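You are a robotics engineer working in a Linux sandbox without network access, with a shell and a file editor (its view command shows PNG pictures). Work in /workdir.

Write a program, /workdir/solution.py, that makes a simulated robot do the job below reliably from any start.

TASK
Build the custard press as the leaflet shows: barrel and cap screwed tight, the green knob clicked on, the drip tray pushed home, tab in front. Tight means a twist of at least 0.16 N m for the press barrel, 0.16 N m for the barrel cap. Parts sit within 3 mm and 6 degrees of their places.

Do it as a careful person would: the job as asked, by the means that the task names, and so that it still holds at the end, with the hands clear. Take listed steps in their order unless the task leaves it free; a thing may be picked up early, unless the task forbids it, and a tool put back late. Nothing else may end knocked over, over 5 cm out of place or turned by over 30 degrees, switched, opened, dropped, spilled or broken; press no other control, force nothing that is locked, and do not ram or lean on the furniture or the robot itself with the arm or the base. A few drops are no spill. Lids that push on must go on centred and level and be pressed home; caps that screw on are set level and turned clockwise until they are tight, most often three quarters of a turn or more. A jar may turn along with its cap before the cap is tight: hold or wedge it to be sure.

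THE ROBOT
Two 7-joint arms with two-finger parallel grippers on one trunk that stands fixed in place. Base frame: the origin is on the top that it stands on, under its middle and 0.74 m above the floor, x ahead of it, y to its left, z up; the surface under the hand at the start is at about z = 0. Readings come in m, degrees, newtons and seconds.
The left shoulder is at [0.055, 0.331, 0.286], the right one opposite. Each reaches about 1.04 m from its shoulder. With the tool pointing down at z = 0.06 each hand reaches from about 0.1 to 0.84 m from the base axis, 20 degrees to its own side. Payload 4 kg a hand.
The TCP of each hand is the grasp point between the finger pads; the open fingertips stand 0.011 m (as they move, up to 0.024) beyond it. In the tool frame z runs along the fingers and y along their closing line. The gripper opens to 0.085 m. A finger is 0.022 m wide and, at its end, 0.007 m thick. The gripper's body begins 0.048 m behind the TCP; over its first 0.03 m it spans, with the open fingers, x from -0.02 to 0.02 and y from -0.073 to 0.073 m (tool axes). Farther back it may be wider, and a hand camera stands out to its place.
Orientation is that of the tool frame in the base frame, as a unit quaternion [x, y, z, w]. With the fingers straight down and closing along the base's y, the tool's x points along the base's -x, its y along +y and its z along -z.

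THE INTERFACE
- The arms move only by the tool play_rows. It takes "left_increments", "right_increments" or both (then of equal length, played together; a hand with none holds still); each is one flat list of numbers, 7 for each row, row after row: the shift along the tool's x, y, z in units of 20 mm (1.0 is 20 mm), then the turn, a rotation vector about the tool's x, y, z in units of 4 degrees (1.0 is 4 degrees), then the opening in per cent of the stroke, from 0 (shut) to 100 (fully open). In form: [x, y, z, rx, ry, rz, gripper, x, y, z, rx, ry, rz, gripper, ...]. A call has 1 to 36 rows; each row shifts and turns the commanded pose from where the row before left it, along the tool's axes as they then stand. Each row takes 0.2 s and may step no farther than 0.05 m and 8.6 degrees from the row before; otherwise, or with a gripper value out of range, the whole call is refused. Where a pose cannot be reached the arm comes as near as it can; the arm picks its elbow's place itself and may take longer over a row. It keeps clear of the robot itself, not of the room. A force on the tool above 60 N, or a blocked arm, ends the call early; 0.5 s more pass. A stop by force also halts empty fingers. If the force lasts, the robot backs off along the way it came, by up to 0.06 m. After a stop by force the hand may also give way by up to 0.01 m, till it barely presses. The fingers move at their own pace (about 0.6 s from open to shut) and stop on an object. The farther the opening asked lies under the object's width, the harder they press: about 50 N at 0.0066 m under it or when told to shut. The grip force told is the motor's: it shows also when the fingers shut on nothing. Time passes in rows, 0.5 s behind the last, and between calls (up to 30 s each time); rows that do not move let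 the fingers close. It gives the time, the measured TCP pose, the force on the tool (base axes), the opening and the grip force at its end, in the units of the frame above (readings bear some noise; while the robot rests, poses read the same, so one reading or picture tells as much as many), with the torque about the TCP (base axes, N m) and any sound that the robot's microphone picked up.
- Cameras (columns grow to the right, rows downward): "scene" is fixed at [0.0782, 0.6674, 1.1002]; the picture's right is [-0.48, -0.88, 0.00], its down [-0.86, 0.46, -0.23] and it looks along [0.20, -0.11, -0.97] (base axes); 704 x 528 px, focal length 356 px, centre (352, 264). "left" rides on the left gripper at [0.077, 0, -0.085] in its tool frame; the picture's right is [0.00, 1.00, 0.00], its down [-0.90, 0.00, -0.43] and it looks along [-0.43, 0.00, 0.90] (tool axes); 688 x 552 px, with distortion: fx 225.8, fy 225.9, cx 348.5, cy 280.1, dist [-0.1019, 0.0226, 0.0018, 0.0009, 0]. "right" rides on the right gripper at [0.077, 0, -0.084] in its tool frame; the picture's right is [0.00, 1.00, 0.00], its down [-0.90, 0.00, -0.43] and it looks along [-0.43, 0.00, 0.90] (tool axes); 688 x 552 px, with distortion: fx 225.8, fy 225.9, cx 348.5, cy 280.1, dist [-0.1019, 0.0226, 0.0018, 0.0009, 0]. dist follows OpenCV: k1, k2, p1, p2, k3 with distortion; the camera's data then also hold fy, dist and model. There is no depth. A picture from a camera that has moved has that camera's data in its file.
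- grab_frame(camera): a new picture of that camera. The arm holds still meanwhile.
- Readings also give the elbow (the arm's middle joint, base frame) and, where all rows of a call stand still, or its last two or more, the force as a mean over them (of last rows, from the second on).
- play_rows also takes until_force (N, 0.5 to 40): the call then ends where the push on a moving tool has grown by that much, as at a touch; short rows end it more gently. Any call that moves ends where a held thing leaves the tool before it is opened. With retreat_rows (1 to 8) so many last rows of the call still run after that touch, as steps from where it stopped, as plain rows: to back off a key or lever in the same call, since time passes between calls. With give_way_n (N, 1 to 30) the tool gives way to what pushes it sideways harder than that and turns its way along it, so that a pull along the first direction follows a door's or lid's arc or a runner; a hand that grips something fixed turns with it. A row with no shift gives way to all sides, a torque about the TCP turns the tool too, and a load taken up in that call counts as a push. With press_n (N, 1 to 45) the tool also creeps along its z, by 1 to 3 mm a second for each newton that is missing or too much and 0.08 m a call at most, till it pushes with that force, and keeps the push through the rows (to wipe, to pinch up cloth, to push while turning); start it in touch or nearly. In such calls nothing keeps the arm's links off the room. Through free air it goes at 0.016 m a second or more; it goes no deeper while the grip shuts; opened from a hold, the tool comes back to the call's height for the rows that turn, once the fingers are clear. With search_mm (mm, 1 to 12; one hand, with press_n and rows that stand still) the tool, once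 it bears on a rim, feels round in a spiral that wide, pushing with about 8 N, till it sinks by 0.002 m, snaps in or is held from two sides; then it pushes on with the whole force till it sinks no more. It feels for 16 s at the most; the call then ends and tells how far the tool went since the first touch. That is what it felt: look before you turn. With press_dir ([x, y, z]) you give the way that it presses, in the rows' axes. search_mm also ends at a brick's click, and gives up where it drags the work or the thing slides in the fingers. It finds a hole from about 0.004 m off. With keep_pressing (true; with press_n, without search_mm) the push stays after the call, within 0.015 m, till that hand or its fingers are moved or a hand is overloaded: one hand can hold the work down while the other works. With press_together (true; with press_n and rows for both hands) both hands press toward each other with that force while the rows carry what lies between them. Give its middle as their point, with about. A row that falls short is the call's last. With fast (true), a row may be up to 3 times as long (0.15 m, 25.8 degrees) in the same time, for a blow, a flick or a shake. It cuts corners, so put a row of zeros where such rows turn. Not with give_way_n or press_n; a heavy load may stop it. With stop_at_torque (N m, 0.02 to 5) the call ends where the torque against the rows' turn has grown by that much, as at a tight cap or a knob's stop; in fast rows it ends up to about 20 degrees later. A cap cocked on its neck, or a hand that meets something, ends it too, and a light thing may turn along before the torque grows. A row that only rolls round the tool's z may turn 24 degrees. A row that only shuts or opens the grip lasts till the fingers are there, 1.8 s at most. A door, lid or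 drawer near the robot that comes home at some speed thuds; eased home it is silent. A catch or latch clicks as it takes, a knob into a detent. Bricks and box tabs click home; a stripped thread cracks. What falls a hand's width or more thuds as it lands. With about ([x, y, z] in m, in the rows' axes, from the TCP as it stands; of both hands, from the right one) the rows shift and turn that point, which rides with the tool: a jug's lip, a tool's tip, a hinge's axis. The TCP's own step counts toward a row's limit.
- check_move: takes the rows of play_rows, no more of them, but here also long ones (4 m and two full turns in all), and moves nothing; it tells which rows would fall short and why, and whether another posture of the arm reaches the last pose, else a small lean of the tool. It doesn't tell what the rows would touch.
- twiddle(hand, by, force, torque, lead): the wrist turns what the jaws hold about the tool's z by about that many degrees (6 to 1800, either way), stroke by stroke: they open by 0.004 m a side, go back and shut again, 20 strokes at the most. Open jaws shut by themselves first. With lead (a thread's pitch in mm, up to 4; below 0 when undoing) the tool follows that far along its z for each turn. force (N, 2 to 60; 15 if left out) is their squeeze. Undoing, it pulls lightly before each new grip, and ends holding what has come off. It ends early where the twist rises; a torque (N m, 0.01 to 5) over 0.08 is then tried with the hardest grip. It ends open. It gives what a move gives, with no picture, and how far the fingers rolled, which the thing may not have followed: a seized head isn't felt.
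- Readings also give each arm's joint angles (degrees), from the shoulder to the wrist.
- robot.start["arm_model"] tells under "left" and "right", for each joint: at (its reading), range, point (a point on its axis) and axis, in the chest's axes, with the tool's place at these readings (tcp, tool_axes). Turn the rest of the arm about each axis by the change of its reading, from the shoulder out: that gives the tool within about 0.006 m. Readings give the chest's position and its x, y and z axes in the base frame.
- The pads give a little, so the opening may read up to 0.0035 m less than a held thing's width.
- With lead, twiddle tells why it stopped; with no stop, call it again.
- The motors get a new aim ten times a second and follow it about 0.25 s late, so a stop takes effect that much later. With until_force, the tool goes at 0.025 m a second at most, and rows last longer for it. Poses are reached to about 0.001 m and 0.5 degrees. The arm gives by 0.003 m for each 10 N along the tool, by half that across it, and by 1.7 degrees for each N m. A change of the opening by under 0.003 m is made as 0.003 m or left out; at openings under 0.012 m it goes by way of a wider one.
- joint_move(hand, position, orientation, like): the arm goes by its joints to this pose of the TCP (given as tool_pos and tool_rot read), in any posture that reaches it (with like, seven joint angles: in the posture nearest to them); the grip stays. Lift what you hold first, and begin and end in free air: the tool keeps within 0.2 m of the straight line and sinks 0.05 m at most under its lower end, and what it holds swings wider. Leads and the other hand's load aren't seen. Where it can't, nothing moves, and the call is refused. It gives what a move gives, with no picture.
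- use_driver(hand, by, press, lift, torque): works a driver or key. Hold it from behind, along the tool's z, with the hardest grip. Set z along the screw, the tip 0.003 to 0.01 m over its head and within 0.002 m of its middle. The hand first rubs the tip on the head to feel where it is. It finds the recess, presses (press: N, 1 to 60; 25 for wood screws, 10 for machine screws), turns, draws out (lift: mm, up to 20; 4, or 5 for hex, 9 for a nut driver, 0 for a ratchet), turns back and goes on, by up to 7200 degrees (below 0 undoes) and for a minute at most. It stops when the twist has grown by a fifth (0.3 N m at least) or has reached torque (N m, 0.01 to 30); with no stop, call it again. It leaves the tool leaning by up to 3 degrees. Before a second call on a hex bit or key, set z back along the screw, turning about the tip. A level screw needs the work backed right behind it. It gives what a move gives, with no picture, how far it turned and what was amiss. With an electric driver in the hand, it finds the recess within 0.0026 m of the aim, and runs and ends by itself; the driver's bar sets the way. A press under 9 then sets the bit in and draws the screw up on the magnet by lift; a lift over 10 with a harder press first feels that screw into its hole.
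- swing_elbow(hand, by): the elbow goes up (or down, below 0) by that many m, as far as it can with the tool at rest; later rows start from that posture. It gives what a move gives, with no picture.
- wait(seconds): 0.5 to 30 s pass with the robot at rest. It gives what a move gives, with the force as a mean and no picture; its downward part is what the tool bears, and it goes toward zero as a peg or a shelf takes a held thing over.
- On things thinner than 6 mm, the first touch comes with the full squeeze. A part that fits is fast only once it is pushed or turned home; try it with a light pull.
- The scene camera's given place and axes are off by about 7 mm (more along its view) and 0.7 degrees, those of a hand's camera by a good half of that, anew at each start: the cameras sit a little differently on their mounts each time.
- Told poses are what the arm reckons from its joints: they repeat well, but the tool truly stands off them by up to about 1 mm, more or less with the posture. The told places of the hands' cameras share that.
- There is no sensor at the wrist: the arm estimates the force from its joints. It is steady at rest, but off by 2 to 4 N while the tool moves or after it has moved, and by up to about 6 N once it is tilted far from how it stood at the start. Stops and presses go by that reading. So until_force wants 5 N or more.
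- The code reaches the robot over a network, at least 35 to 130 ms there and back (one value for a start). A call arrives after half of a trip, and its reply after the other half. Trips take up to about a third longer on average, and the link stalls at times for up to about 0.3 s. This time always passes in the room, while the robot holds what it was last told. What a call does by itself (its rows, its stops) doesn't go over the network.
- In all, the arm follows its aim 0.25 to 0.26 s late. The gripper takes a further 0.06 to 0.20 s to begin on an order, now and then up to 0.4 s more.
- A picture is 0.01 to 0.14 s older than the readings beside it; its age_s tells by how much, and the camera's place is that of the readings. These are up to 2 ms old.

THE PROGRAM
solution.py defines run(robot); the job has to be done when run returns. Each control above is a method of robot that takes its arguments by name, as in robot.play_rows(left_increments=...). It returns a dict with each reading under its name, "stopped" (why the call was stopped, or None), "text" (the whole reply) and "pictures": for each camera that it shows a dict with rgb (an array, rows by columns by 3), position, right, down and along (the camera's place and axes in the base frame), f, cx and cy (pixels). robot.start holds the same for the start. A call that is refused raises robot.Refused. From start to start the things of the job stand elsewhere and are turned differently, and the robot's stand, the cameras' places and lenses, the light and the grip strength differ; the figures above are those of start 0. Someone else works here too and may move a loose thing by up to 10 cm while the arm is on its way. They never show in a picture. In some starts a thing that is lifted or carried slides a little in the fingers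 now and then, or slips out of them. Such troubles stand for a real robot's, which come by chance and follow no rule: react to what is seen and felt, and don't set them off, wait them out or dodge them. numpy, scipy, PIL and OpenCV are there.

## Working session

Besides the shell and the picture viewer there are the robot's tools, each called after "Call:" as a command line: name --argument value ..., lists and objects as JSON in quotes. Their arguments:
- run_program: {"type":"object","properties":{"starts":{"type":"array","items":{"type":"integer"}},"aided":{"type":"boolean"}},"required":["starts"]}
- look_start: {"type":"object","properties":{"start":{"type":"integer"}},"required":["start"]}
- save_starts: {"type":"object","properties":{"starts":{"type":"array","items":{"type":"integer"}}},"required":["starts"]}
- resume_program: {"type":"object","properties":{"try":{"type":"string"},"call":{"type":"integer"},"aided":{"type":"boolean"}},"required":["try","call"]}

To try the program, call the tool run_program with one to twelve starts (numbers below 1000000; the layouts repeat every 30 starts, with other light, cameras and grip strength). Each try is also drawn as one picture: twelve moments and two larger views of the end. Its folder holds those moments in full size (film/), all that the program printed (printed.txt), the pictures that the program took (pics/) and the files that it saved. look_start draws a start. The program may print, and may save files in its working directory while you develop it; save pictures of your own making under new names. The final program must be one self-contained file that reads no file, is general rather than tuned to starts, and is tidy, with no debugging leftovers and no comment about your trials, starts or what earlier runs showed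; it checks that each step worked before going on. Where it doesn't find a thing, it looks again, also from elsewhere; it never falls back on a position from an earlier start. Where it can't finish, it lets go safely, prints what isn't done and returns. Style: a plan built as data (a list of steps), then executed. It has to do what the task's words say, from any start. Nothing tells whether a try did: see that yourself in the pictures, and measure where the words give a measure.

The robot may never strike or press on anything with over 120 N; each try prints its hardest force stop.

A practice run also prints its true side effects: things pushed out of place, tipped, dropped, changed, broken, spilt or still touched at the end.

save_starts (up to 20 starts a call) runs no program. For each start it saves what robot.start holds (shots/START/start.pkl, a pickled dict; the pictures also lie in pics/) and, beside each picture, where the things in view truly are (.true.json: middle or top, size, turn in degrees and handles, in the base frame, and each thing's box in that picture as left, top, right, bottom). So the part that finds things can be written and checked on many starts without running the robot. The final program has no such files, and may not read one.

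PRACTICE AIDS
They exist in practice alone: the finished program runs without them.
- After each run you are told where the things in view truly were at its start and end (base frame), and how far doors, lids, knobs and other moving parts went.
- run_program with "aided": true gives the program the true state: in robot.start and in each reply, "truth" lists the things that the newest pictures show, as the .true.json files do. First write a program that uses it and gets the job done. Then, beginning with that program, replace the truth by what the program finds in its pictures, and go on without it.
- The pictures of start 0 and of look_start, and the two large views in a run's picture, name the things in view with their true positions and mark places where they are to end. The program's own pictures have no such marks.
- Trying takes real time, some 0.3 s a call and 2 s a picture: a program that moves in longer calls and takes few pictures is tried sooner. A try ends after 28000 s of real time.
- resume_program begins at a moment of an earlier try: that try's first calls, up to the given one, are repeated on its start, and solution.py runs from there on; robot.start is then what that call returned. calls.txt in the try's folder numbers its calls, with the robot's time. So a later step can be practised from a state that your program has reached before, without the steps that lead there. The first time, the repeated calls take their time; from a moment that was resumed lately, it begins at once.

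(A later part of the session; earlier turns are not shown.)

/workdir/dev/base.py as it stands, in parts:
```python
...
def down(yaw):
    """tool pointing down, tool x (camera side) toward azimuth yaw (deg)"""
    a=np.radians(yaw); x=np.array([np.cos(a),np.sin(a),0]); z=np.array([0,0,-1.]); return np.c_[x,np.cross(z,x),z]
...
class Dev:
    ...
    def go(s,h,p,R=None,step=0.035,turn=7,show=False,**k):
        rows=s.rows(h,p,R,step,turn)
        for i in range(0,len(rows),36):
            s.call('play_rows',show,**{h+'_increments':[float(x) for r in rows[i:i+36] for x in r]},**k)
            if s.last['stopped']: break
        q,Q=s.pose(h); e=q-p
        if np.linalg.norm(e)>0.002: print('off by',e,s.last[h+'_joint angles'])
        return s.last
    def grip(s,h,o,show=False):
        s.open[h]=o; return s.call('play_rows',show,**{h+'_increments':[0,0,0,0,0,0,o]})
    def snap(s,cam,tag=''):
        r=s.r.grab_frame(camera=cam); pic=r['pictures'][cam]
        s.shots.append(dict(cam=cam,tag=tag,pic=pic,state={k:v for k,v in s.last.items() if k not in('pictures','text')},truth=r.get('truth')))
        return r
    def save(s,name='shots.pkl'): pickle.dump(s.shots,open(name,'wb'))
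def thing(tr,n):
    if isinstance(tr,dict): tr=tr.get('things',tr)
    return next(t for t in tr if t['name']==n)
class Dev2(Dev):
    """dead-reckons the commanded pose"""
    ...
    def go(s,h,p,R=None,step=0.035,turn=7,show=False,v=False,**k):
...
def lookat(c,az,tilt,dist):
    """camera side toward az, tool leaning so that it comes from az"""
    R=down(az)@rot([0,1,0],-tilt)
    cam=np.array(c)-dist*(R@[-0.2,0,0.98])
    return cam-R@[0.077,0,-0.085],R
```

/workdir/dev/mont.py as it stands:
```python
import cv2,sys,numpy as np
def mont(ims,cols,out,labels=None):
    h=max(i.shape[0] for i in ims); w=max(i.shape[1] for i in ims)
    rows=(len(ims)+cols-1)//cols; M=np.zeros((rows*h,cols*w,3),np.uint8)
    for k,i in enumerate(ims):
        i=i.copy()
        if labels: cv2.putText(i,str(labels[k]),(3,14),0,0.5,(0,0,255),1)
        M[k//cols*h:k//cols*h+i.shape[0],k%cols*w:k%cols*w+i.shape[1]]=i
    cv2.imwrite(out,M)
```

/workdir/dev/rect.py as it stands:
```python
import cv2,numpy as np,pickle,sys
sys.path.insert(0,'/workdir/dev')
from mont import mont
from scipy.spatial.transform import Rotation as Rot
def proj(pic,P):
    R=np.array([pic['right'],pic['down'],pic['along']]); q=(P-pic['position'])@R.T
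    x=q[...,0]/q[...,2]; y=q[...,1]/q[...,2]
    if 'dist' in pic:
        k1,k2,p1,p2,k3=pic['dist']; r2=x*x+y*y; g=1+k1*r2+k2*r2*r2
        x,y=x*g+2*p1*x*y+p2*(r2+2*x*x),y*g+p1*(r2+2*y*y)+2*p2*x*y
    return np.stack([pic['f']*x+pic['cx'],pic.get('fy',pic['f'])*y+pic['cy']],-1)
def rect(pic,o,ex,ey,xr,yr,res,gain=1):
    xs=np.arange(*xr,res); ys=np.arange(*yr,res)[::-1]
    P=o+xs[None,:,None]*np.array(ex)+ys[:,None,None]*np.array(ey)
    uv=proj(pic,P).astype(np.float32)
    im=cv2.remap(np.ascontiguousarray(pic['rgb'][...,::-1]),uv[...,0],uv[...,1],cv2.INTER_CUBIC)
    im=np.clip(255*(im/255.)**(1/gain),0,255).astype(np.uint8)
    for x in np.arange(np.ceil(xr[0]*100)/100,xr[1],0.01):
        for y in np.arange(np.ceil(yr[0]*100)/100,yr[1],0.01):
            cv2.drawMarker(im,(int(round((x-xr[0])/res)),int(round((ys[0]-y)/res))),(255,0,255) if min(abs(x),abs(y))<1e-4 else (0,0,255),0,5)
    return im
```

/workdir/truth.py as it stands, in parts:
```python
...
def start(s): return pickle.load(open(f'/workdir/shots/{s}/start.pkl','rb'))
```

View /workdir/v/a.png

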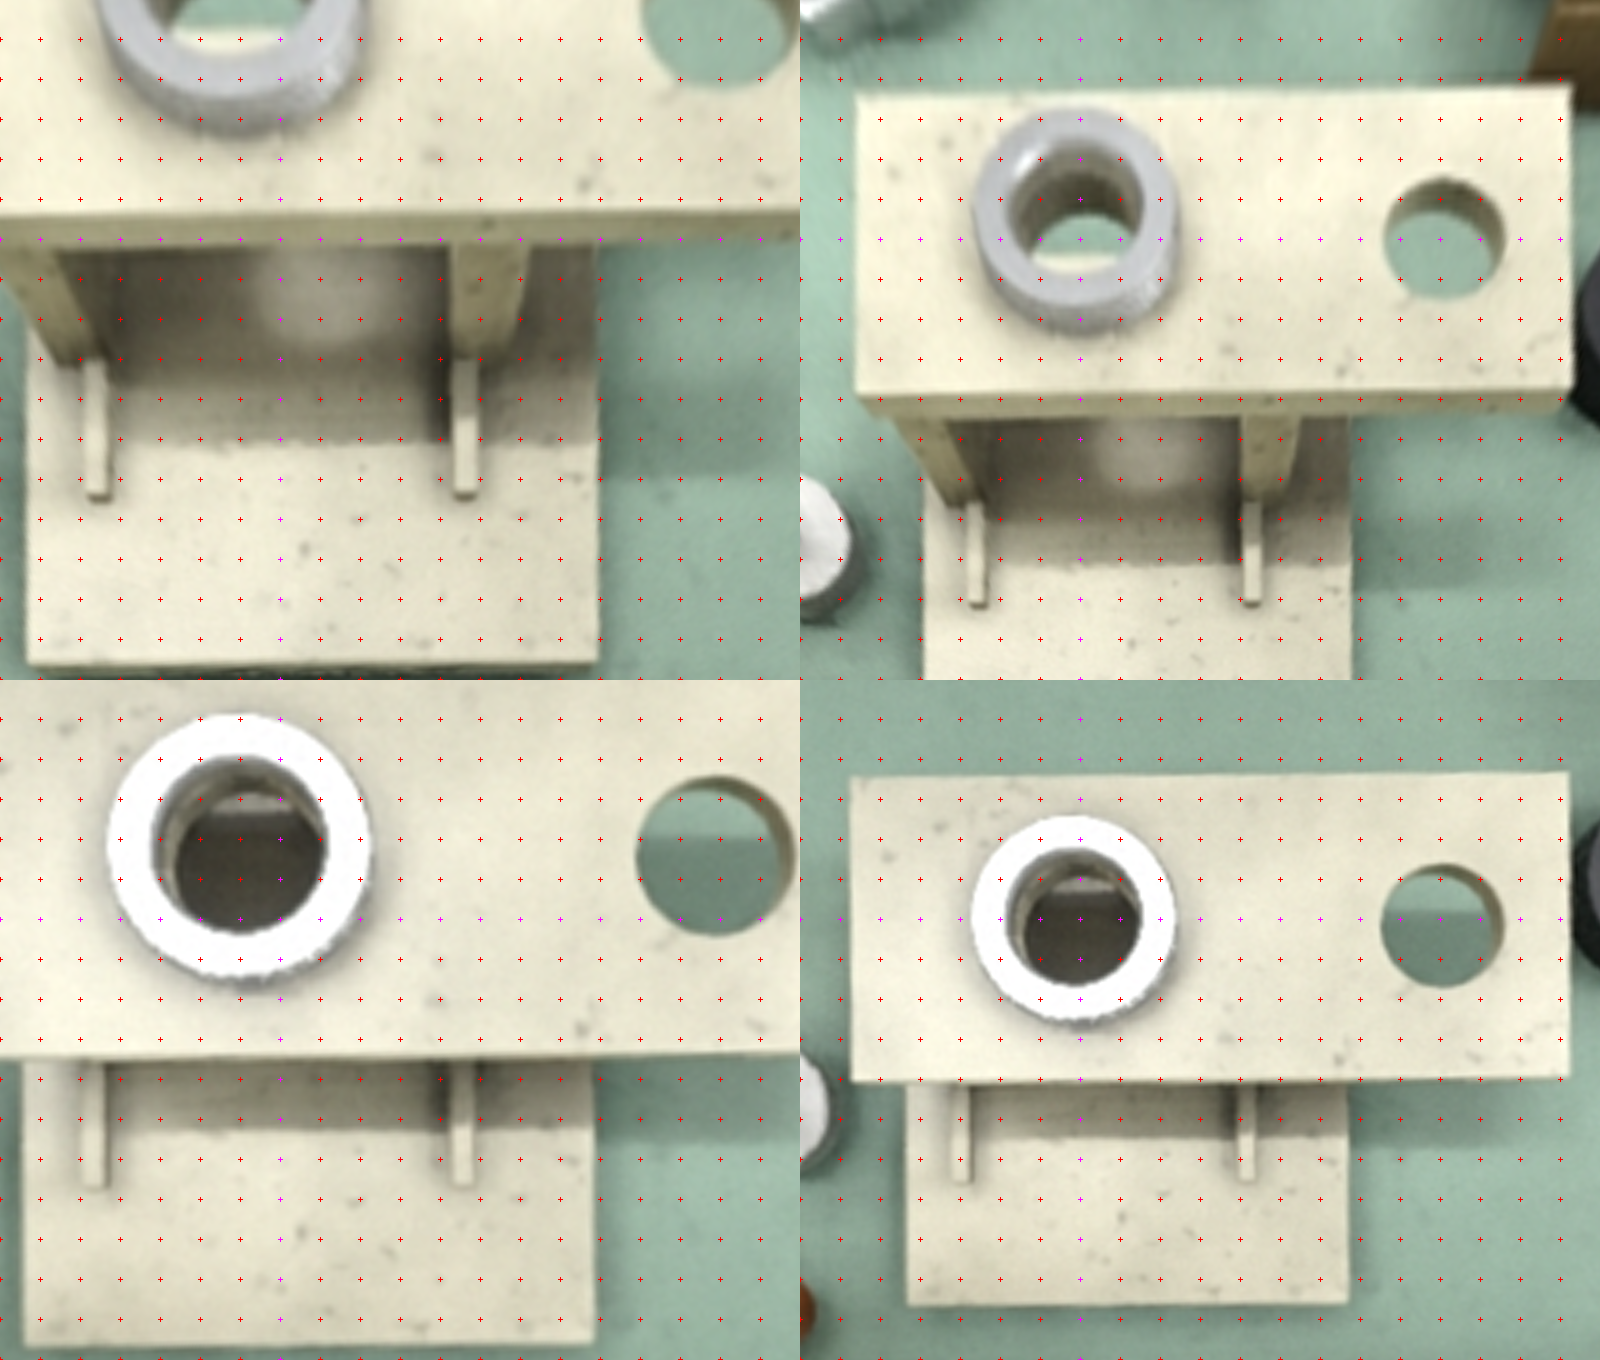

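```bash
cd /workdir; mkdir -p src; cat > src/10_geometry.py <<'E'
import itertools
from functools import cached_property

import cv2
import numpy as np
from numpy.linalg import inv, norm
from scipy.spatial.transform import Rotation

# ----------------------------------------------------------------------------
# Geometry. Poses are 4 x 4 matrices; lengths are in m and angles in degrees.
# ----------------------------------------------------------------------------

MM = 0.001
X, Y, Z = np.eye(3)


def unit(v):
    v = np.asarray(v, float)
    return v / np.maximum(norm(v, axis=-1, keepdims=True), 1e-12)


def frame(position=(0, 0, 0), axes=np.eye(3)):
    pose = np.eye(4)
    pose[:3, :3], pose[:3, 3] = axes, position
    return pose


def shift(x=0.0, y=0.0, z=0.0):
    return frame((x, y, z))


def turn(axis, degrees):
    return frame(axes=cv2.Rodrigues(unit(axis) * np.radians(degrees))[0])


def nudge(six):
    """The pose for a shift (m) and a rotation vector (degrees)."""
    return frame(six[:3], cv2.Rodrigues(np.radians(np.asarray(six[3:], float)))[0])


def carry(pose, points):
    return np.asarray(points, float) @ pose[:3, :3].T + pose[:3, 3]


def heading(v):
    return np.degrees(np.arctan2(v[1], v[0]))


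def toward(degrees):
    return np.array([np.cos(np.radians(degrees)), np.sin(np.radians(degrees)), 0.0])


def wrap(degrees):
    return (degrees + 180) % 360 - 180


def angle(a, b):
    return np.degrees(np.arccos(np.clip(unit(a) @ unit(b), -1, 1)))


def rotation_between(a, b):
    """The rotation vector (degrees, in the axes of a) that turns pose a into pose b."""
    return Rotation.from_matrix(a[:3, :3].T @ b[:3, :3]).as_rotvec(degrees=True)


def between(a, b, share):
    pose = a @ nudge([0, 0, 0, *(rotation_between(a, b) * share)])
    pose[:3, 3] = a[:3, 3] + share * (b[:3, 3] - a[:3, 3])
    return pose


def pointing_down(position, yaw, pitch=0.0):
    """A tool pose with its camera toward yaw; a positive pitch leans the hand that way."""
    return frame(position) @ turn(Z, yaw) @ turn(Y, pitch) @ turn(X, 180)
E
cat > src/20_shape.py <<'E'


class Shape:
    """A solid, given in mm: an outline (r, z) turned about z, and boxes, less upright bores.

    Its marks are the edges that a picture shows: circles (x, y, r, z), lines (two points)
    and the flanks of turned surfaces (two outline points).
    """

    GRID = 0.25 * MM
    SIGHT = np.r_[np.arange(0.8, 12, 0.8), np.arange(12, 130, 2.5)] * MM

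    def __init__(self, outline=(), boxes=(), bores=(), circles=(), lines=(), flanks=()):
        self.outline = np.reshape(outline, (-1, 2)) * MM
        self.boxes = np.reshape(boxes, (-1, 3, 2)) * MM
        self.bores = np.reshape(bores, (-1, 4)) * MM
        self.circles = np.reshape(circles, (-1, 4)) * MM
        self.lines = np.reshape(lines, (-1, 2, 3)) * MM
        self.flanks = np.reshape(flanks, (-1, 2, 2)) * MM

    @cached_property
    def section(self):
        """Signed distances to the outline, on a grid over r and z."""
        low = self.outline[:, 1].min() - 0.02
        size = ((self.outline.max(0) - [0, low] + 0.02) / self.GRID).astype(int)
        mask = np.zeros(size[::-1], np.uint8)
        corners = (self.outline - [0, low]) / self.GRID
        cv2.fillPoly(mask, [np.round(corners).astype(np.int32)], 1)
        outer, inner = (cv2.distanceTransform(m, cv2.DIST_L2, 5) for m in (1 - mask, mask))
        return low, np.where(mask, 1 - inner, outer) * self.GRID

    def distance(self, points):
        """How far points lie outside the solid (below 0: inside)."""
        x, y, z = np.moveaxis(points, -1, 0)
        gap = np.full(x.shape, np.inf)
        for box in self.boxes:
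            dx, dy, dz = (np.maximum(lo - c, c - hi) for c, (lo, hi) in zip((x, y, z), box))
            out = np.sqrt(np.maximum(dx, 0) ** 2 + np.maximum(dy, 0) ** 2 + np.maximum(dz, 0) ** 2)
            gap = np.minimum(gap, out + np.minimum(np.maximum(np.maximum(dx, dy), dz), 0))
        for bx, by, radius, floor in self.bores:
            gap = np.maximum(gap, np.minimum(radius - np.hypot(x - bx, y - by), z - floor))
        if len(self.outline):
            low, table = self.section
            row, col = (z - low) / self.GRID, np.hypot(x, y) / self.GRID
            i, j = np.clip(row, 0, table.shape[0] - 1), np.minimum(col, table.shape[1] - 1)
            near = table[(i + 0.5).astype(int), (j + 0.5).astype(int)]
            gap = np.minimum(gap, near + np.hypot(row - i, col - j) * self.GRID)
        return gap

    def hides(self, points, eye):
        """Which of the points this solid hides from the eye."""
        rays = points[:, None] + unit(eye - points)[:, None] * self.SIGHT[:, None]
        return (self.distance(rays.astype(np.float32)) < -0.15 * MM).any(1)

    def marks(self, eye, spacing):
        """Points on the edges as seen from the eye, and the edges' directions there."""
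        points, tangents = [], []
        for x, y, radius, z in self.circles:
            a = np.linspace(0, 2 * np.pi, max(10, int(2 * np.pi * radius / spacing)), False)
            points.append(np.c_[x + radius * np.cos(a), y + radius * np.sin(a), z + 0 * a])
            tangents.append(np.c_[-np.sin(a), np.cos(a), 0 * a])
        lines = list(self.lines)
        for (r0, z0), (r1, z1) in self.flanks:
            cosine = (r0 + (r1 - r0) * (eye[2] - z0) / (z1 - z0)) / max(norm(eye[:2]), MM)
            for side in (-1, 1) if abs(cosine) < 0.97 else ():
                out = toward(heading(eye) + side * np.degrees(np.arccos(cosine)))
                lines.append((out * r0 + Z * z0, out * r1 + Z * z1))
        for a, b in lines:
            count = max(1, int(norm(b - a) / spacing))
            points.append(a + np.outer((np.arange(count) + 0.5) / count, b - a))
            tangents.append(np.tile(unit(b - a), (count, 1)))
        return np.vstack(points), np.vstack(tangents)


def rim(x0, x1, y0, y1, z, inset=0.0):
    """The four sides of a level rectangle, each shortened by inset at both ends."""
    return ([((x0 + inset, y, z), (x1 - inset, y, z)) for y in (y0, y1)]
            + [((x, y0 + inset, z), (x, y1 - inset, z)) for x in (x0, x1)])


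def rings(*corners):
    return [(0, 0, r, z) for r, z in corners]
E
cat > dev/fitgeo.py <<'E'
import sys,pickle; sys.path.insert(0,'/workdir/dev')
from mont import mont
for f in ('10_geometry','20_shape'): exec(open(f'/workdir/src/{f}.py').read())
np.set_printoptions(precision=3,suppress=True,linewidth=160)
from scipy.optimize import least_squares
class V:
    def __init__(s,sh):
        p=s.pic=sh['pic']; s.img=p['rgb'].astype(np.float32); s.hand=sh['cam']
        s.cam=frame(p['position'],Rotation.from_matrix(np.array([p['right'],p['down'],p['along']]).T).as_matrix())
        s.tool=frame(sh['state'][s.hand+'_tool_pos'],Rotation.from_quat(sh['state'][s.hand+'_tool_rot']).as_matrix()); s.state=sh['state']
    def proj(s,q):
        p=s.pic; x=q[...,0]/q[...,2]; y=q[...,1]/q[...,2]
        k1,k2,p1,p2,k3=p['dist']; r2=x*x+y*y; g=1+k1*r2+k2*r2*r2
        x,y=x*g+2*p1*x*y+p2*(r2+2*x*x),y*g+p1*(r2+2*y*y)+2*p2*x*y
        return np.stack([p['f']*x+p['cx'],p['fy']*y+p['cy']],-1)
    def peaks(s,uv,n,reach):
        t=np.arange(-reach-1,reach+1.01,0.25); tn=n[:,::-1]*[1,-1]
        pr=0
        for k in(-1,0,1):
            P=(uv[:,None]+k*tn[:,None]+t[None,:,None]*n[:,None]).astype(np.float32)
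            pr=pr+cv2.remap(s.img,P[...,0],P[...,1],cv2.INTER_CUBIC)/3
        g=norm(pr[:,4:]-pr[:,:-4],axis=-1); t=t[2:-2]
        pk=np.zeros_like(g,bool); pk[:,1:-1]=(g[:,1:-1]>g[:,:-2])&(g[:,1:-1]>=g[:,2:])
        sc=np.where(pk,g*np.exp(-(t/reach)**2),0); i=np.clip(sc.argmax(1),1,len(t)-2); r=np.arange(len(uv))
        a,b,c=g[r,i-1],g[r,i],g[r,i+1]
        return t[i]+0.25*np.clip(0.5*(a-c)/np.minimum(a-2*b+c,-1e-6),-1,1),np.where(sc.max(1)>0,b,0)
def fixed_marks(shape,eye,counts):
    P=[];T=[];I=[]
    for k,(x,y,r,z) in enumerate(shape.circles):
        a=np.linspace(0,2*np.pi,48,False); P.append(np.c_[x+r*np.cos(a),y+r*np.sin(a),z+0*a]);T.append(np.c_[-np.sin(a),np.cos(a),0*a])
    lines=list(shape.lines)
    for (r0,z0),(r1,z1) in shape.flanks:
        c=np.clip((r0+(r1-r0)*(eye[2]-z0)/(z1-z0))/max(norm(eye[:2]),MM),-1,1)
        for side in(-1,1):
            o=toward(heading(eye)+side*np.degrees(np.arccos(c))); lines.append((o*r0+Z*z0,o*r1+Z*z1))
    for a,b in lines:
        P.append(a+np.outer((np.arange(counts)+.5)/counts,b-a)); T.append(np.tile(unit(b-a),(counts,1)))
    return np.vstack(P),np.vstack(T),np.concatenate([np.full(len(p),k) for k,p in enumerate(P)])
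def fitgeo(build,par,fixed,views,place,out,reaches=(6,4,2.5,1.5,1.2),counts=20,vmax=315,zoom=3,show=None,sig={},ming=10):
    names=[k for k in par if k not in fixed]; x0=np.array([par[k] for k in names],float); x=x0.copy()
    S=np.array([sig.get(k,5.) for k in names])
    full=lambda x:{**par,**dict(zip(names,x))}
    for reach in reaches:
        q=full(x); sh=build(q); M=[]
        for iv,v in enumerate(views):
            T=place(q,v,iv); eye=inv(T)[:3,3]; P,Tn,I=fixed_marks(sh,eye,counts)
            uv=v.proj(carry(T,P)); d=unit(v.proj(carry(T,P+Tn*1e-4))-uv); n=d[:,::-1]*[1,-1]
            ok=~sh.hides(P,eye)&(uv[:,1]<vmax)&(uv.min(1)>8)&(uv[:,0]<680)
            D=uv[None]-uv[:,None]; al=np.abs((D*d[:,None]).sum(-1)); ac=np.abs((D*n[:,None]).sum(-1))
            amb=((al<8)&(ac<2.5)&(I[None]!=I[:,None])&ok[None]&(np.abs(d@d.T)>0.9)).any(1)
            if reach<3: ok&=~amb
            off,g=v.peaks(uv,n,reach); M.append((ok&(g>ming),uv+n*off[:,None],n,ok))
        def res(x):
            q=full(x); sh=build(q); r=[]
            for iv,(v,(ok,tg,n,_)) in enumerate(zip(views,M)):
                T=place(q,v,iv); P,_,_=fixed_marks(sh,inv(T)[:3,3],counts)
                r.append(((v.proj(carry(T,P))-tg)*n).sum(1)[ok])
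            return np.r_[np.concatenate(r),(x-x0)/S*0.3]
        o=least_squares(res,x,loss='cauchy',f_scale=reach/4,max_nfev=12); x=o.x
        print(reach,len(o.fun),'med',np.median(np.abs(o.fun)).round(3))
    q=full(x); print({k:round(float(v),2) for k,v in q.items()}); sh=build(q); ims=[]
    for iv,v in enumerate(views):
        if show and iv not in show: continue
        T=place(q,v,iv); eye=inv(T)[:3,3]; P,_,_=fixed_marks(sh,eye,counts); uv=v.proj(carry(T,P[~sh.hides(P,eye)]))
        lo=np.maximum(uv.min(0)-8,0).astype(int); hi=(uv.max(0)+8).astype(int)
        im=cv2.resize(v.pic['rgb'][lo[1]:hi[1],lo[0]:hi[0],::-1],None,fx=zoom,fy=zoom,interpolation=cv2.INTER_CUBIC)
        for u in (uv-lo+0.5)*zoom-0.5: cv2.circle(im,tuple(np.round(u).astype(int)),1,(255,0,255),-1)
        ims.append(im)
    mont(ims,min(3,len(ims)),out); return q
def camfix(q,v): return v.cam@nudge([q['cx']*MM,q['cy']*MM,q['cz']*MM,q['ca'],q['cb'],q['cc']])
CAM=dict(cx=0,cy=0,cz=0,ca=0,cb=0,cc=0)
E
cat > dev/g1.py <<'E'
exec(open('/workdir/dev/fitgeo.py').read())
S=pickle.load(open('runs/006_start4/shots.pkl','rb')); views=[V(s) for s in S[:14]]
def build(q):
    g=lambda s:[q[k] for k in s.split()]
    d=g('du0 du1 dv0 dv1'); p=g('pu0 pu1 pv0 pv1')
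    return Shape(outline=[(q['ni'],q['dz']),(q['no'],q['dz']),(q['no'],q['nz']),(q['ni'],q['nz'])],
      boxes=[d+g('db dz'),p+[0,q['pz']],[-52,-42,-30,30,8,56],[42,52,-30,30,8,56]],bores=[(0,0,q['ni'],40),(q['hu'],q['hv'],q['hr'],40)],
      circles=rings((q['ni'],q['nz']),(q['no'],q['nz']))+[(q['hu'],q['hv'],q['hr'],q['dz']),(q['hu'],q['hv'],q['hr'],q['db'])],
      lines=rim(*d,q['dz'],3)+rim(*d,q['db'],3)+rim(*p,q['pz'],3)+rim(*p,0,3))
par=dict(x=371,y=467,z=0,yaw=88,du0=-56,du1=122,dv0=-38,dv1=38,dz=64,db=56,pu0=-63,pu1=80,pv0=-106,pv1=45,pz=8,ni=16,no=24,nz=74,hu=91,hv=0,hr=15,**CAM)
place=lambda q,v,i: inv(camfix(q,v))@shift(q['x']*MM,q['y']*MM,q['z']*MM)@turn(Z,q['yaw'])
q=fitgeo(build,par,['z','nz'],views,place,'v/a.png',reaches=(7,5,4,2.5,1.5,1.2),show=[1,4,7,8,9,10],zoom=2)
E
time python3 dev/g1.py
```

```text
7 4279 med 0.245
5 5610 med 0.177
4 5605 med 0.175
2.5 1982 med 0.18
1.5 2586 med 0.192
1.2 2746 med 0.177
{'x': 375.24, 'y': 468.64, 'z': 0.0, 'yaw': 87.76, 'du0': -53.65, 'du1': 120.55, 'dv0': -37.84, 'dv1': 35.78, 'dz': 65.72, 'db': 58.52, 'pu0': -61.36, 'pu1': 74.31, 'pv0': -99.15, 'pv1': 49.25, 'pz': 11.56, 'ni': 15.41, 'no': 22.69, 'nz': 74.0, 'hu': 89.32, 'hv': -0.68, 'hr': 14.32, 'cx': 0.2, 'cy': -4.19, 'cz': 9.1, 'ca': -0.55, 'cb': -0.07, 'cc': 0.56}
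real	0m20.744s
user	0m25.258s
sys	0m0.453s
```

View /workdir/v/a.png

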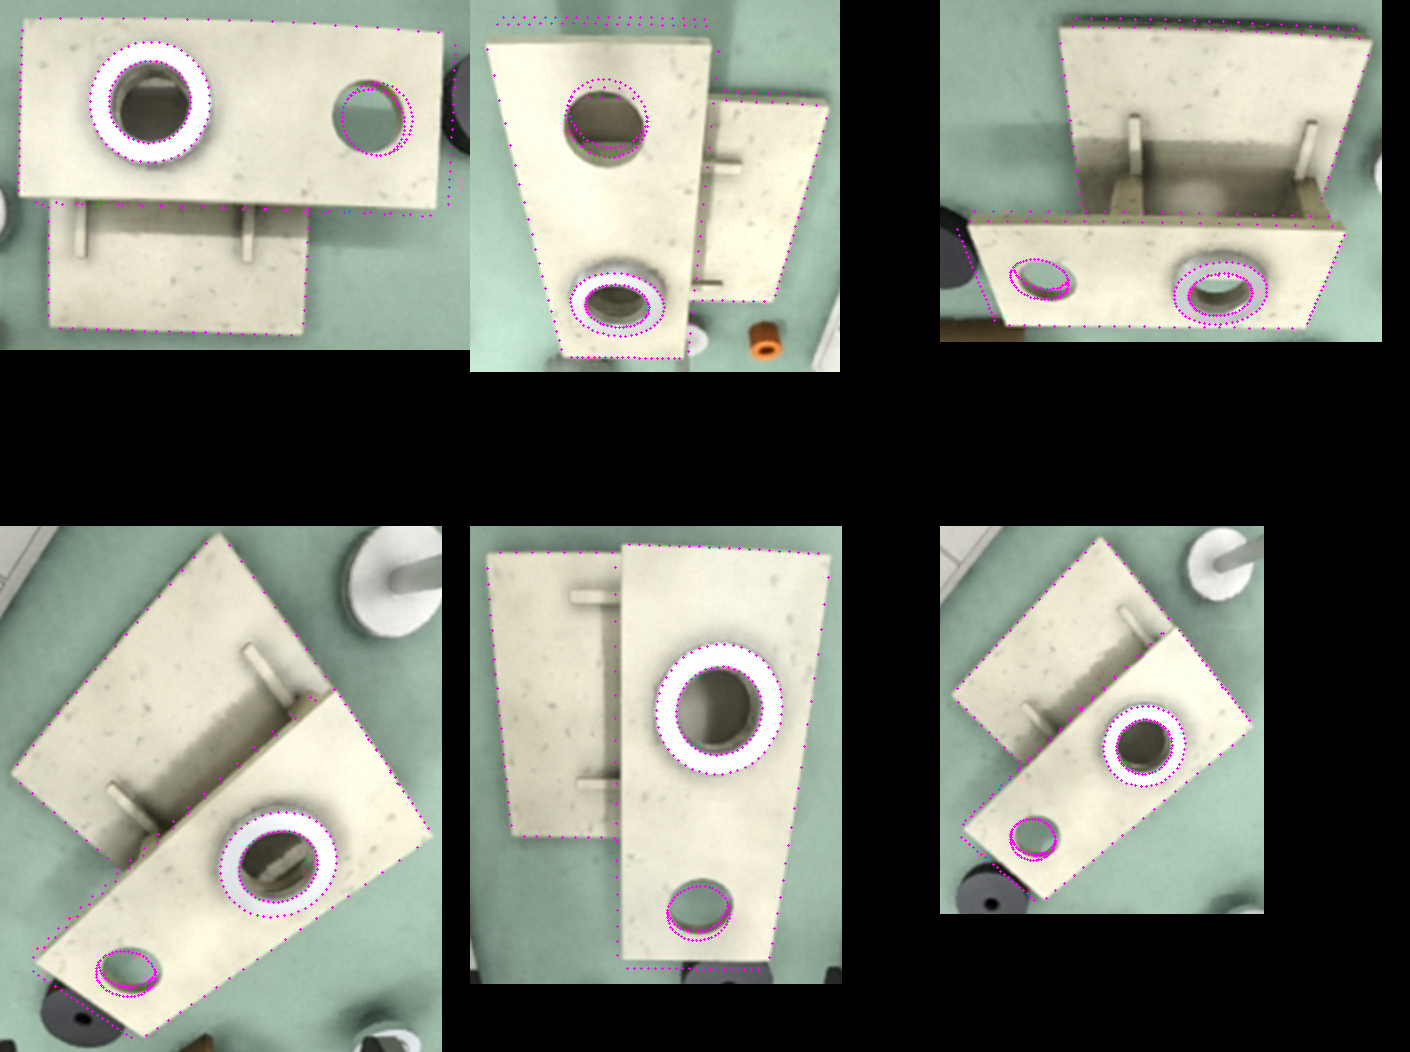

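```bash
cd /workdir; cat >> dev/g1.py <<'E'
E
python3 - <<'E'
s=open('/workdir/dev/g1.py').read()
s=s.replace("place=lambda","par.update({'x': 375.24, 'y': 468.64, 'yaw': 87.76, 'du0': -53.65, 'du1': 115, 'dv0': -35.8, 'dv1': 35.78, 'dz': 66, 'db': 58.5, 'pu0': -61, 'pu1': 74.31, 'pv0': -99.15, 'pv1': 49.25, 'pz': 10, 'ni': 15.41, 'no': 22.69, 'hu': 86, 'hv': 0, 'hr': 14.32, 'cx': 0.2, 'cy': -4.19, 'cz': 9.1, 'ca': -0.55, 'cb': -0.07, 'cc': 0.56})\nplace=lambda").replace("(7,5,4,2.5,1.5,1.2)","(4,3,2.5,2,1.5,1.2)")
open('/workdir/dev/g1.py','w').write(s)
E
python3 dev/g1.py
```

```text
4 4320 med 0.206
3 4356 med 0.178
2.5 1973 med 0.176
2 3398 med 0.163
1.5 3363 med 0.163
1.2 3346 med 0.161
{'x': 375.33, 'y': 468.42, 'z': 0.0, 'yaw': 88.1, 'du0': -53.52, 'du1': 115.49, 'dv0': -35.78, 'dv1': 35.64, 'dz': 66.19, 'db': 58.63, 'pu0': -61.37, 'pu1': 74.47, 'pv0': -99.31, 'pv1': 49.3, 'pz': 11.59, 'ni': 15.44, 'no': 22.74, 'nz': 74.0, 'hu': 85.69, 'hv': -0.09, 'hr': 14.52, 'cx': 0.15, 'cy': -4.23, 'cz': 8.66, 'ca': -0.59, 'cb': 0.02, 'cc': 0.24}
```

View /workdir/v/a.png

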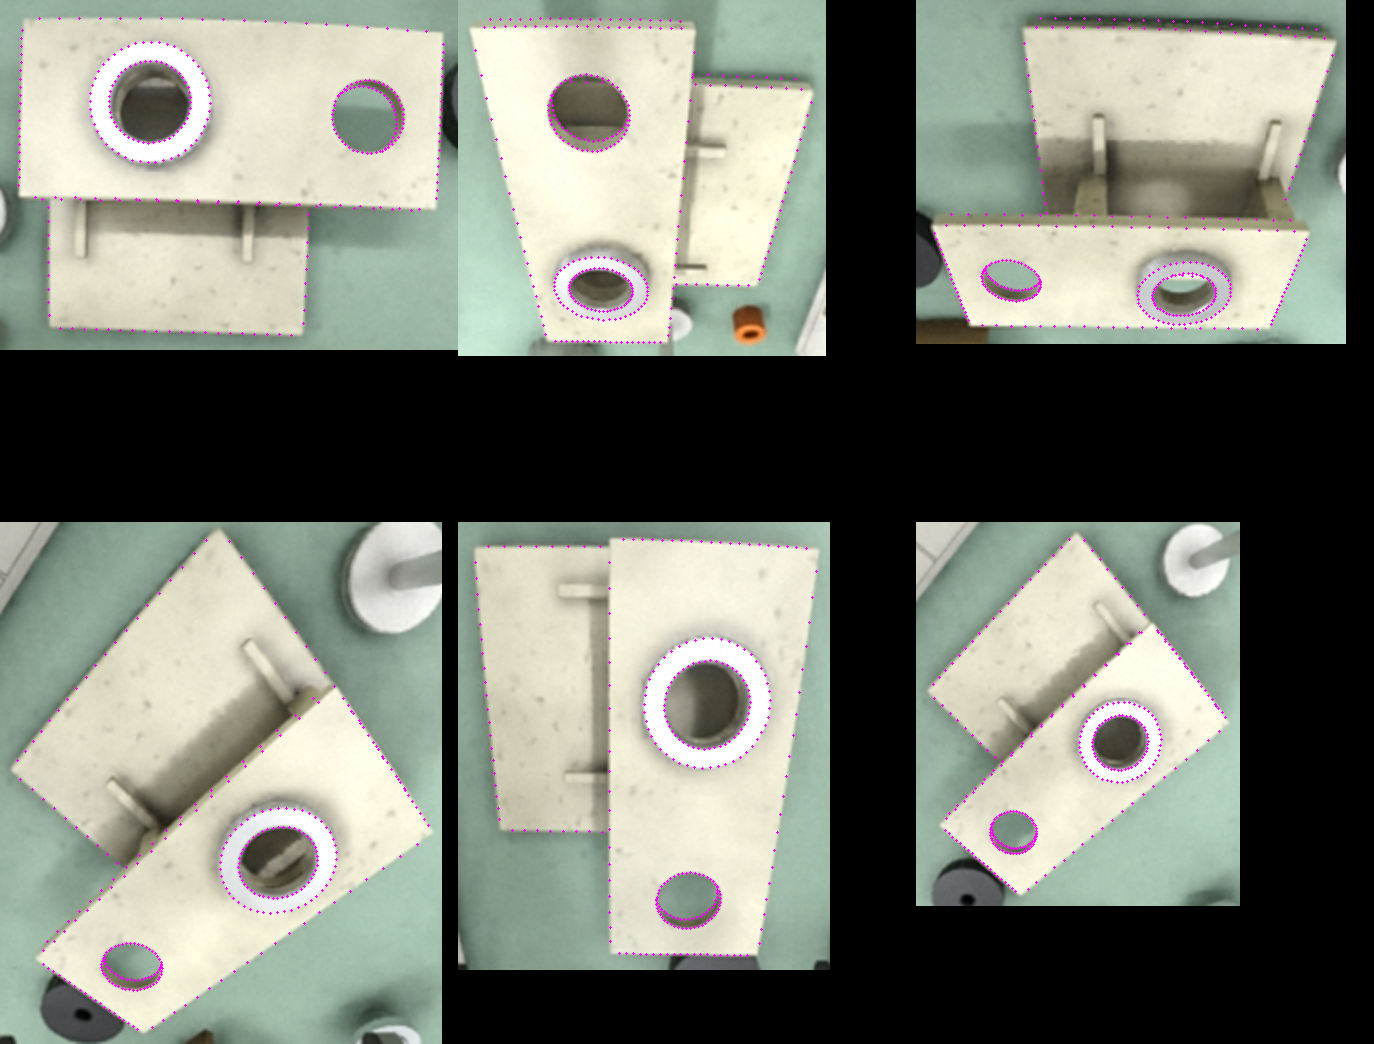

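```bash
cd /workdir; cat > dev/g2.py <<'E'
exec(open('/workdir/dev/g1.py').read().split('q=fitgeo')[0])
par.update(du0=-54,du1=116,dv0=-36,dv1=36,dz=66,db=58,pu0=-62,pu1=75,pv0=-100,pv1=50,pz=11,ni=15.5,no=23,hu=86,hv=0,hr=14.6,cz=8,fs=0)
def place2(q,v,i):
    return np.diag([1+q['fs']/100,1+q['fs']/100,1,1])@place(q,v,i)
q=fitgeo(build,par,'z nz du0 du1 pu0 pv0 pv1 hv fs'.split(),views,place2,'v/a.png',reaches=(2,1.5,1.2),show=[1],zoom=2,sig=dict(cx=20,cy=20,cz=20,x=20,y=20))
q=fitgeo(build,q,'z nz du0 du1 pu0 pv0 pv1 hv'.split(),views,place2,'v/a.png',reaches=(1.5,1.2),show=[1],zoom=2,sig=dict(cx=20,cy=20,cz=20,x=20,y=20))
pickle.dump(q,open('dev/q4.pkl','wb'))
# per view free pose
for i,v in enumerate(views):
    r=dict(q); r['fs']=0
    r=fitgeo(build,r,[k for k in r if k not in('x','y','z','yaw')],[v],place2,'v/b.png',reaches=(1.5,)) if 0 else None
E
python3 dev/g2.py
```

```text
2 3387 med 0.173
1.5 3347 med 0.17
1.2 3335 med 0.167
{'x': 375.14, 'y': 468.43, 'z': 0.0, 'yaw': 87.92, 'du0': -54.0, 'du1': 116.0, 'dv0': -35.94, 'dv1': 35.9, 'dz': 66.08, 'db': 58.5, 'pu0': -62.0, 'pu1': 74.91, 'pv0': -100.0, 'pv1': 50.0, 'pz': 10.69, 'ni': 15.53, 'no': 22.85, 'nz': 74.0, 'hu': 86.1, 'hv': 0.0, 'hr': 14.62, 'cx': 0.22, 'cy': -3.89, 'cz': 7.69, 'ca': -0.54, 'cb': -0.04, 'cc': 0.38, 'fs': 0.0}
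1.5 3349 med 0.17
1.2 3339 med 0.169
{'x': 375.14, 'y': 468.43, 'z': 0.0, 'yaw': 87.93, 'du0': -54.0, 'du1': 116.0, 'dv0': -35.94, 'dv1': 35.9, 'dz': 66.1, 'db': 58.53, 'pu0': -62.0, 'pu1': 74.93, 'pv0': -100.0, 'pv1': 50.0, 'pz': 10.77, 'ni': 15.53, 'no': 22.85, 'nz': 74.0, 'hu': 86.1, 'hv': 0.0, 'hr': 14.62, 'cx': 0.22, 'cy': -3.96, 'cz': 7.98, 'ca': -0.56, 'cb': -0.04, 'cc': 0.38, 'fs': -0.19}
```

```bash
cd /workdir; cat > dev/e4.py <<'E'
def run(robot):
    import sys; sys.stdout=open('log.txt','w')
    d=Dev2(robot); tr=robot.start['truth']; h='left'
    c=np.array(thing(tr,'press stand')['centre'])
    d.go(h,[0.3,0.65,0.3],down(170)); 
    for az,tilt,dist in [(150,0,.22),(90,0,.22),(0,0,.22),(-70,0,.22)]:
        p,R=lookat(c,az,tilt,dist); d.go(h,p,R); d.snap(h,'stand')
    c=np.array(thing(tr,'drip tray')['centre'])
    for az,tilt,dist in [(-70,0,.2),(0,0,.2),(20,30,.2),(90,25,.2),(140,0,.18)]:
        p,R=lookat(c,az,tilt,dist); d.go(h,p,R); d.snap(h,'tray')
    c=np.array(thing(tr,'seal ring')['centre'])
    d.go(h,[0.3,0.6,0.25],down(135))
    for az,tilt,dist in [(180,0,.2),(180,30,.2),(90,30,.2),(0,20,.2)]:
        p,R=lookat(c,az,tilt,dist); d.go(h,p,R); d.snap(h,'ring')
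    for z,o in [(0.065,52),(0.065,48),(0.062,48),(0.065,44),(0.062,40),(0.067,30)]:
        d.grip(h,70); d.go(h,[c[0],c[1],0.09],down(90),v=1); d.go(h,[c[0],c[1],z],step=0.01,v=1)
        r=d.grip(h,o); print(z,o,r['left_gripper_width'],r['left_grasp_force'],r['left_ft_force']); d.snap(h,'ring grip')
        r=d.go(h,[c[0],c[1],z+0.02],step=0.005); print(r['stopped'],r['left_gripper_width'],r['left_grasp_force'],thing(d.snap(h,'ring up')['truth'],'seal ring'))
        d.go(h,[c[0],c[1],z+0.001],step=0.005,until_force=5)
    d.grip(h,100); d.go(h,[c[0],c[1],0.25])
    # show the gripper to the right camera
    Rr=np.c_[[0,0,1.],[1.,0,0],[0,1.,0]]
    d.go('right',[0.33,-0.1,0.33]); d.go('right',[0.33,0.08,0.25],Rr)
    for yaw,o in [(90,100),(90,50),(90,0),(0,100),(-60,100)]:
        d.go(h,[0.33,0.33,0.25],down(yaw)); d.grip(h,o); d.snap('right','gripper'); d.snap('left','fingers')
    # tray held by its tab
    t=thing(tr,'drip tray'); a=np.radians(t['yaw']-90); c=np.array(t['centre'])+0.0415*np.array([np.cos(a),np.sin(a),0])
    d.go(h,[c[0],c[1],0.2],down(t['yaw']+180*(abs(t['yaw'])>100))); d.grip(h,25); d.go(h,[c[0],c[1],0.07]); d.snap(h,'tray near'); d.go(h,[c[0],c[1],0.044],until_force=6); print(d.grip(h,0)['text'])
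    d.go(h,[c[0],c[1],0.2]); d.snap(h,'tray held')
    for yaw in (0,90):
        d.go(h,[0.33,0.27,0.33],down(yaw)); d.snap('right','tray side')
    d.save(); sys.stdout.close(); sys.stdout=sys.__stdout__
E
cat dev/base.py dev/e4.py > solution.py
```

```text
(no output)
```

Call:
run_program --starts '[12]' --aided true

```text
start 12: the program ran to its end; ended at 132 s after 112 calls; force stops 0; side effects: cp tray is still touched; picture: runs/007_start12/film.png
truly, at the start (base frame, m): press stand middle [0.231, 0.592, 0.037], turned -180.0 degrees; steel nozzle middle [0.114, 0.798, 0.018], turned -127.0 degrees; blue nozzle middle [0.423, 0.784, 0.018], turned -44.0 degrees; seal ring middle [0.213, 0.855, 0.046], turned 90.0 degrees; press piston middle [0.457, 0.285, 0.062], turned 89.0 degrees; portion collar middle [0.144, 0.453, 0.01], turned 119.0 degrees; drip tray middle [0.326, 0.444, 0.018], turned -95.0 degrees; press barrel middle [0.325, 0.32, 0.048], turned 85.0 degrees; barrel cap middle [0.336, 0.735, 0.009], turned 82.0 degrees; palm knob middle [0.428, 0.862, 0.016], turned 89.0 degrees; lifting knob middle [0.32, 0.08, 0.018], turned 90.0 degrees; brown egg middle [0.314, -0.016, 0.036], turned 90.0 degrees; long sleeve middle [0.255, 0.06, 0.03], turned 90.0 degrees; brown egg middle [0.314, -0.084, 0.036], turned 90.0 degrees; brown egg middle [0.246, -0.016, 0.036], turned 90.0 degrees; short sleeve middle [0.255, 0.123, 0.015], turned 90.0 degrees
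truly, at the end (base frame, m): press stand middle [0.231, 0.592, 0.037], turned -180.0 degrees; steel nozzle middle [0.114, 0.798, 0.018], turned -127.0 degrees; blue nozzle middle [0.423, 0.784, 0.018], turned -44.0 degrees; seal ring middle [0.21, 0.857, 0.047], turned 89.0 degrees; press piston middle [0.457, 0.285, 0.062], turned 89.0 degrees; portion collar middle [0.144, 0.453, 0.01], turned 119.0 degrees; drip tray middle [0.289, 0.269, 0.304], turned 90.0 degrees; press barrel middle [0.325, 0.32, 0.048], turned 85.0 degrees; barrel cap middle [0.336, 0.735, 0.009], turned 82.0 degrees; palm knob middle [0.428, 0.862, 0.016], turned 89.0 degrees; brown egg middle [0.314, -0.016, 0.036], turned 90.0 degrees; brown egg middle [0.246, -0.016, 0.036], turned 90.0 degrees; short sleeve middle [0.255, 0.123, 0.015], turned 90.0 degrees; brown egg middle [0.314, -0.084, 0.036], turned 90.0 degrees; egg holder middle [0.28, -0.05, 0.011], turned -90.0 degrees; brown egg middle [0.246, -0.084, 0.036], turned 90.0 degrees
```

```bash
cd /workdir; grep -v "^off by" runs/007_start12/log.txt | cut -c1-200 | head -22;  python3 -c "
import sys; sys.path.insert(0,'dev')
from rect import *
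S=pickle.load(open('runs/007_start12/shots.pkl','rb'))
R=[s for s in S if s['tag'] in('ring grip','ring up')]
ims=[cv2.resize(s['pic']['rgb'][240:380,278:418,::-1],None,fx=2,fy=2,interpolation=cv2.INTER_CUBIC) for s in R[0::2]+R[1::2]]
ims+=[cv2.resize(s['pic']['rgb'][150:330,258:438,::-1],(280,280),interpolation=cv2.INTER_CUBIC) for s in S if s['tag']=='ring']
mont(ims,6,'v/a.png')
"
```

```text
0.065 52 0.0452 2.5 [-0.5, 0.1, 0.3]
STOPPED stopped in row 5 (left hand): the held thing left the tool; the commanded pose is now the measured one
stopped in row 5 (left hand): the held thing left the tool; the commanded pose is now the measured one 0.0444 0.0 {'name': 'seal ring', 'centre': [0.212, 0.856, 0.046], 'size': [0.047, 0.047, 0.006], 
STOPPED stopped in row 4 (left hand): the force on the tool changed by as much as was asked; the commanded pose now lies on the row's line, as far along as the tool got
0.065 48 0.0415 6.3 [-1.6, 0.0, -1.0]
STOPPED stopped in row 5 (left hand): the held thing left the tool; the commanded pose is now the measured one
stopped in row 5 (left hand): the held thing left the tool; the commanded pose is now the measured one 0.0397 0.0 {'name': 'seal ring', 'centre': [0.213, 0.856, 0.046], 'size': [0.047, 0.047, 0.006], 
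STOPPED stopped in row 4 (left hand): the force on the tool changed by as much as was asked; the commanded pose now lies on the row's line, as far along as the tool got
0.062 48 0.0415 2.1 [-0.1, -1.1, 0.2]
None 0.0412 0.7 {'name': 'seal ring', 'centre': [0.212, 0.856, 0.066], 'size': [0.047, 0.047, 0.006], 'yaw': 89.0, 'tilt': 0, 'foot_top_z': [0.063, 0.069]}
0.065 44 0.0383 5.8 [-1.4, -1.0, -0.3]
None 0.0377 2.2 {'name': 'seal ring', 'centre': [0.212, 0.856, 0.064], 'size': [0.047, 0.047, 0.006], 'yaw': 90.0, 'tilt': 1, 'foot_top_z': [0.061, 0.067]}
STOPPED stopped in row 4 (left hand): the force on the tool changed by as much as was asked; the commanded pose now lies on the row's line, as far along as the tool got
0.062 40 0.0389 25.1 [0.1, -1.7, 2.1]
STOPPED stopped in row 4 (left hand): the held thing left the tool; the commanded pose is now the measured one
stopped in row 4 (left hand): the held thing left the tool; the commanded pose is now the measured one 0.0336 3.7 {'name': 'seal ring', 'centre': [0.213, 0.856, 0.058], 'size': [0.047, 0.047, 0.006], 
STOPPED stopped in row 3 (left hand): the force on the tool changed by as much as was asked; the commanded pose now lies on the row's line, as far along as the tool got
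0.067 30 0.0371 42.7 [-1.3, -0.3, 1.4]
None 0.0281 9.6 {'name': 'seal ring', 'centre': [0.213, 0.856, 0.072], 'size': [0.047, 0.047, 0.006], 'yaw': 91.0, 'tilt': 5, 'foot_top_z': [0.067, 0.078]}
STOPPED stopped in row 4 (left hand): the force on the tool changed by as much as was asked; the commanded pose now lies on the row's line, as far along as the tool got
time: 123.7
left_tool_pos: [0.285, 0.4467, 0.0451]
```

View /workdir/v/a.png

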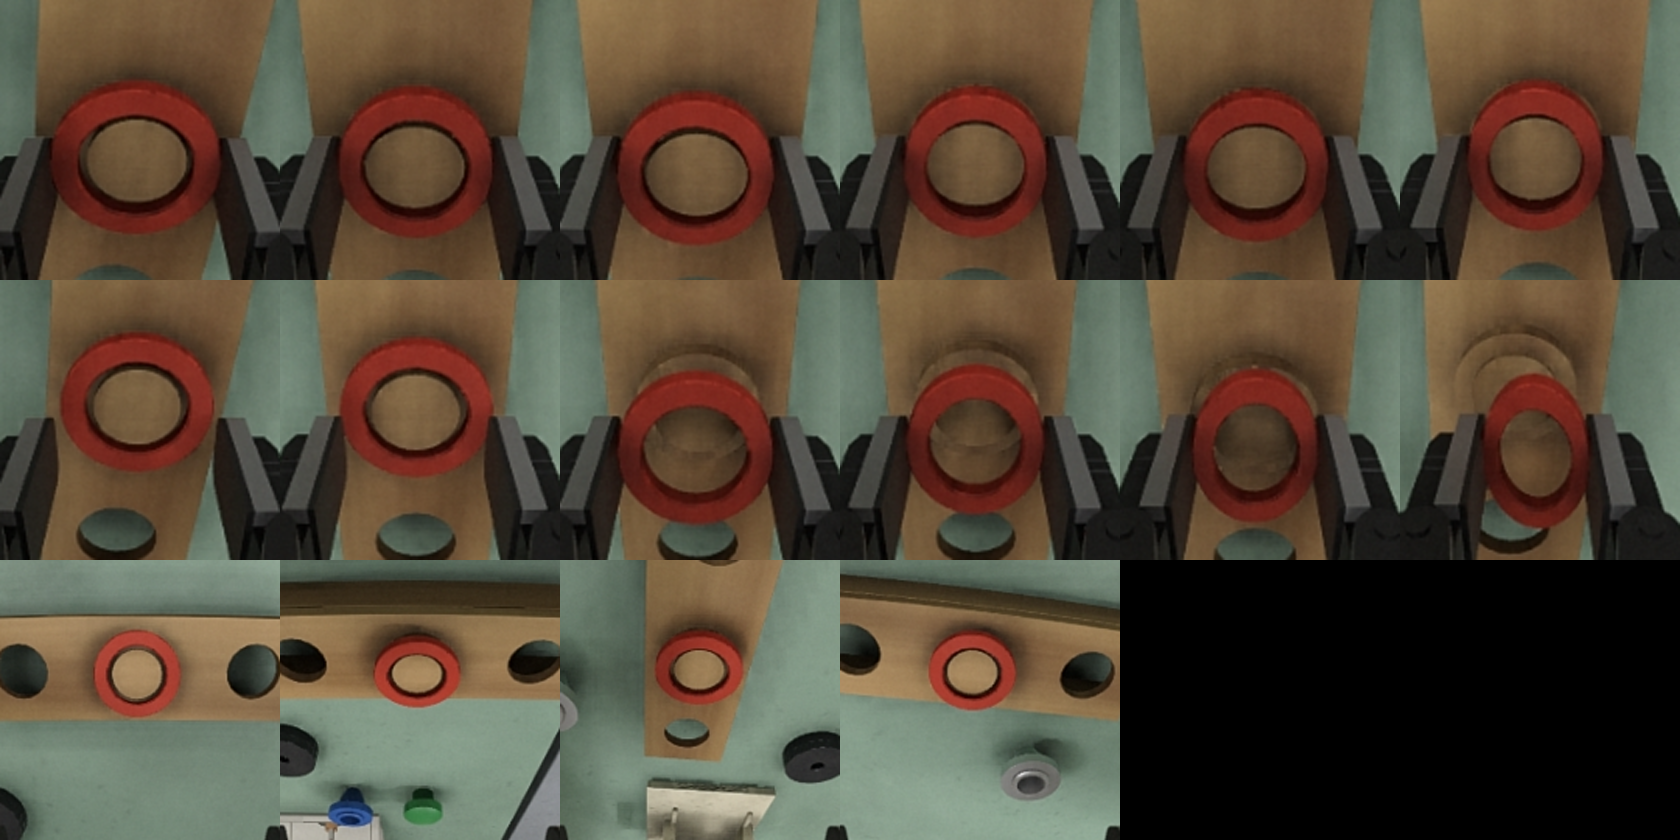

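```bash
cd /workdir; python3 -c "
import sys; sys.path.insert(0,'dev')
from rect import *
S=pickle.load(open('runs/007_start12/shots.pkl','rb'))
ims=[]
for s in S:
    if s['tag']=='gripper':
        o=np.array(s['state']['left_tool_pos']); print(o,s['state']['left_gripper_width'])
        ims.append(rect(s['pic'],o,[1,0,0],[0,0,1],(-.13,.13),(-.04,.26),0.0005,1.6))
mont([ims[i] for i in (0,2,3)],3,'v/a.png')
ims=[rect(s['pic'],np.array(s['state']['left_tool_pos']),[1,0,0],[0,0,1],(-.1,.1),(-.07,.02),0.00025,1) for s in S if s['tag']=='tray side']
ims+=[cv2.resize(s['pic']['rgb'][200:380,148:548,::-1],None,fx=2,fy=2,interpolation=cv2.INTER_CUBIC) for s in S if s['tag'] in('tray held','tray near')]
mont(ims,2,'v/b.png')
"
```

```text
[0.3295 0.3304 0.2513] 0.0853
[0.3294 0.33   0.2512] 0.0429
[0.3294 0.33   0.2512] 0.0
[0.3298 0.3301 0.2511] 0.0847
[0.3299 0.3303 0.2519] 0.0847
```

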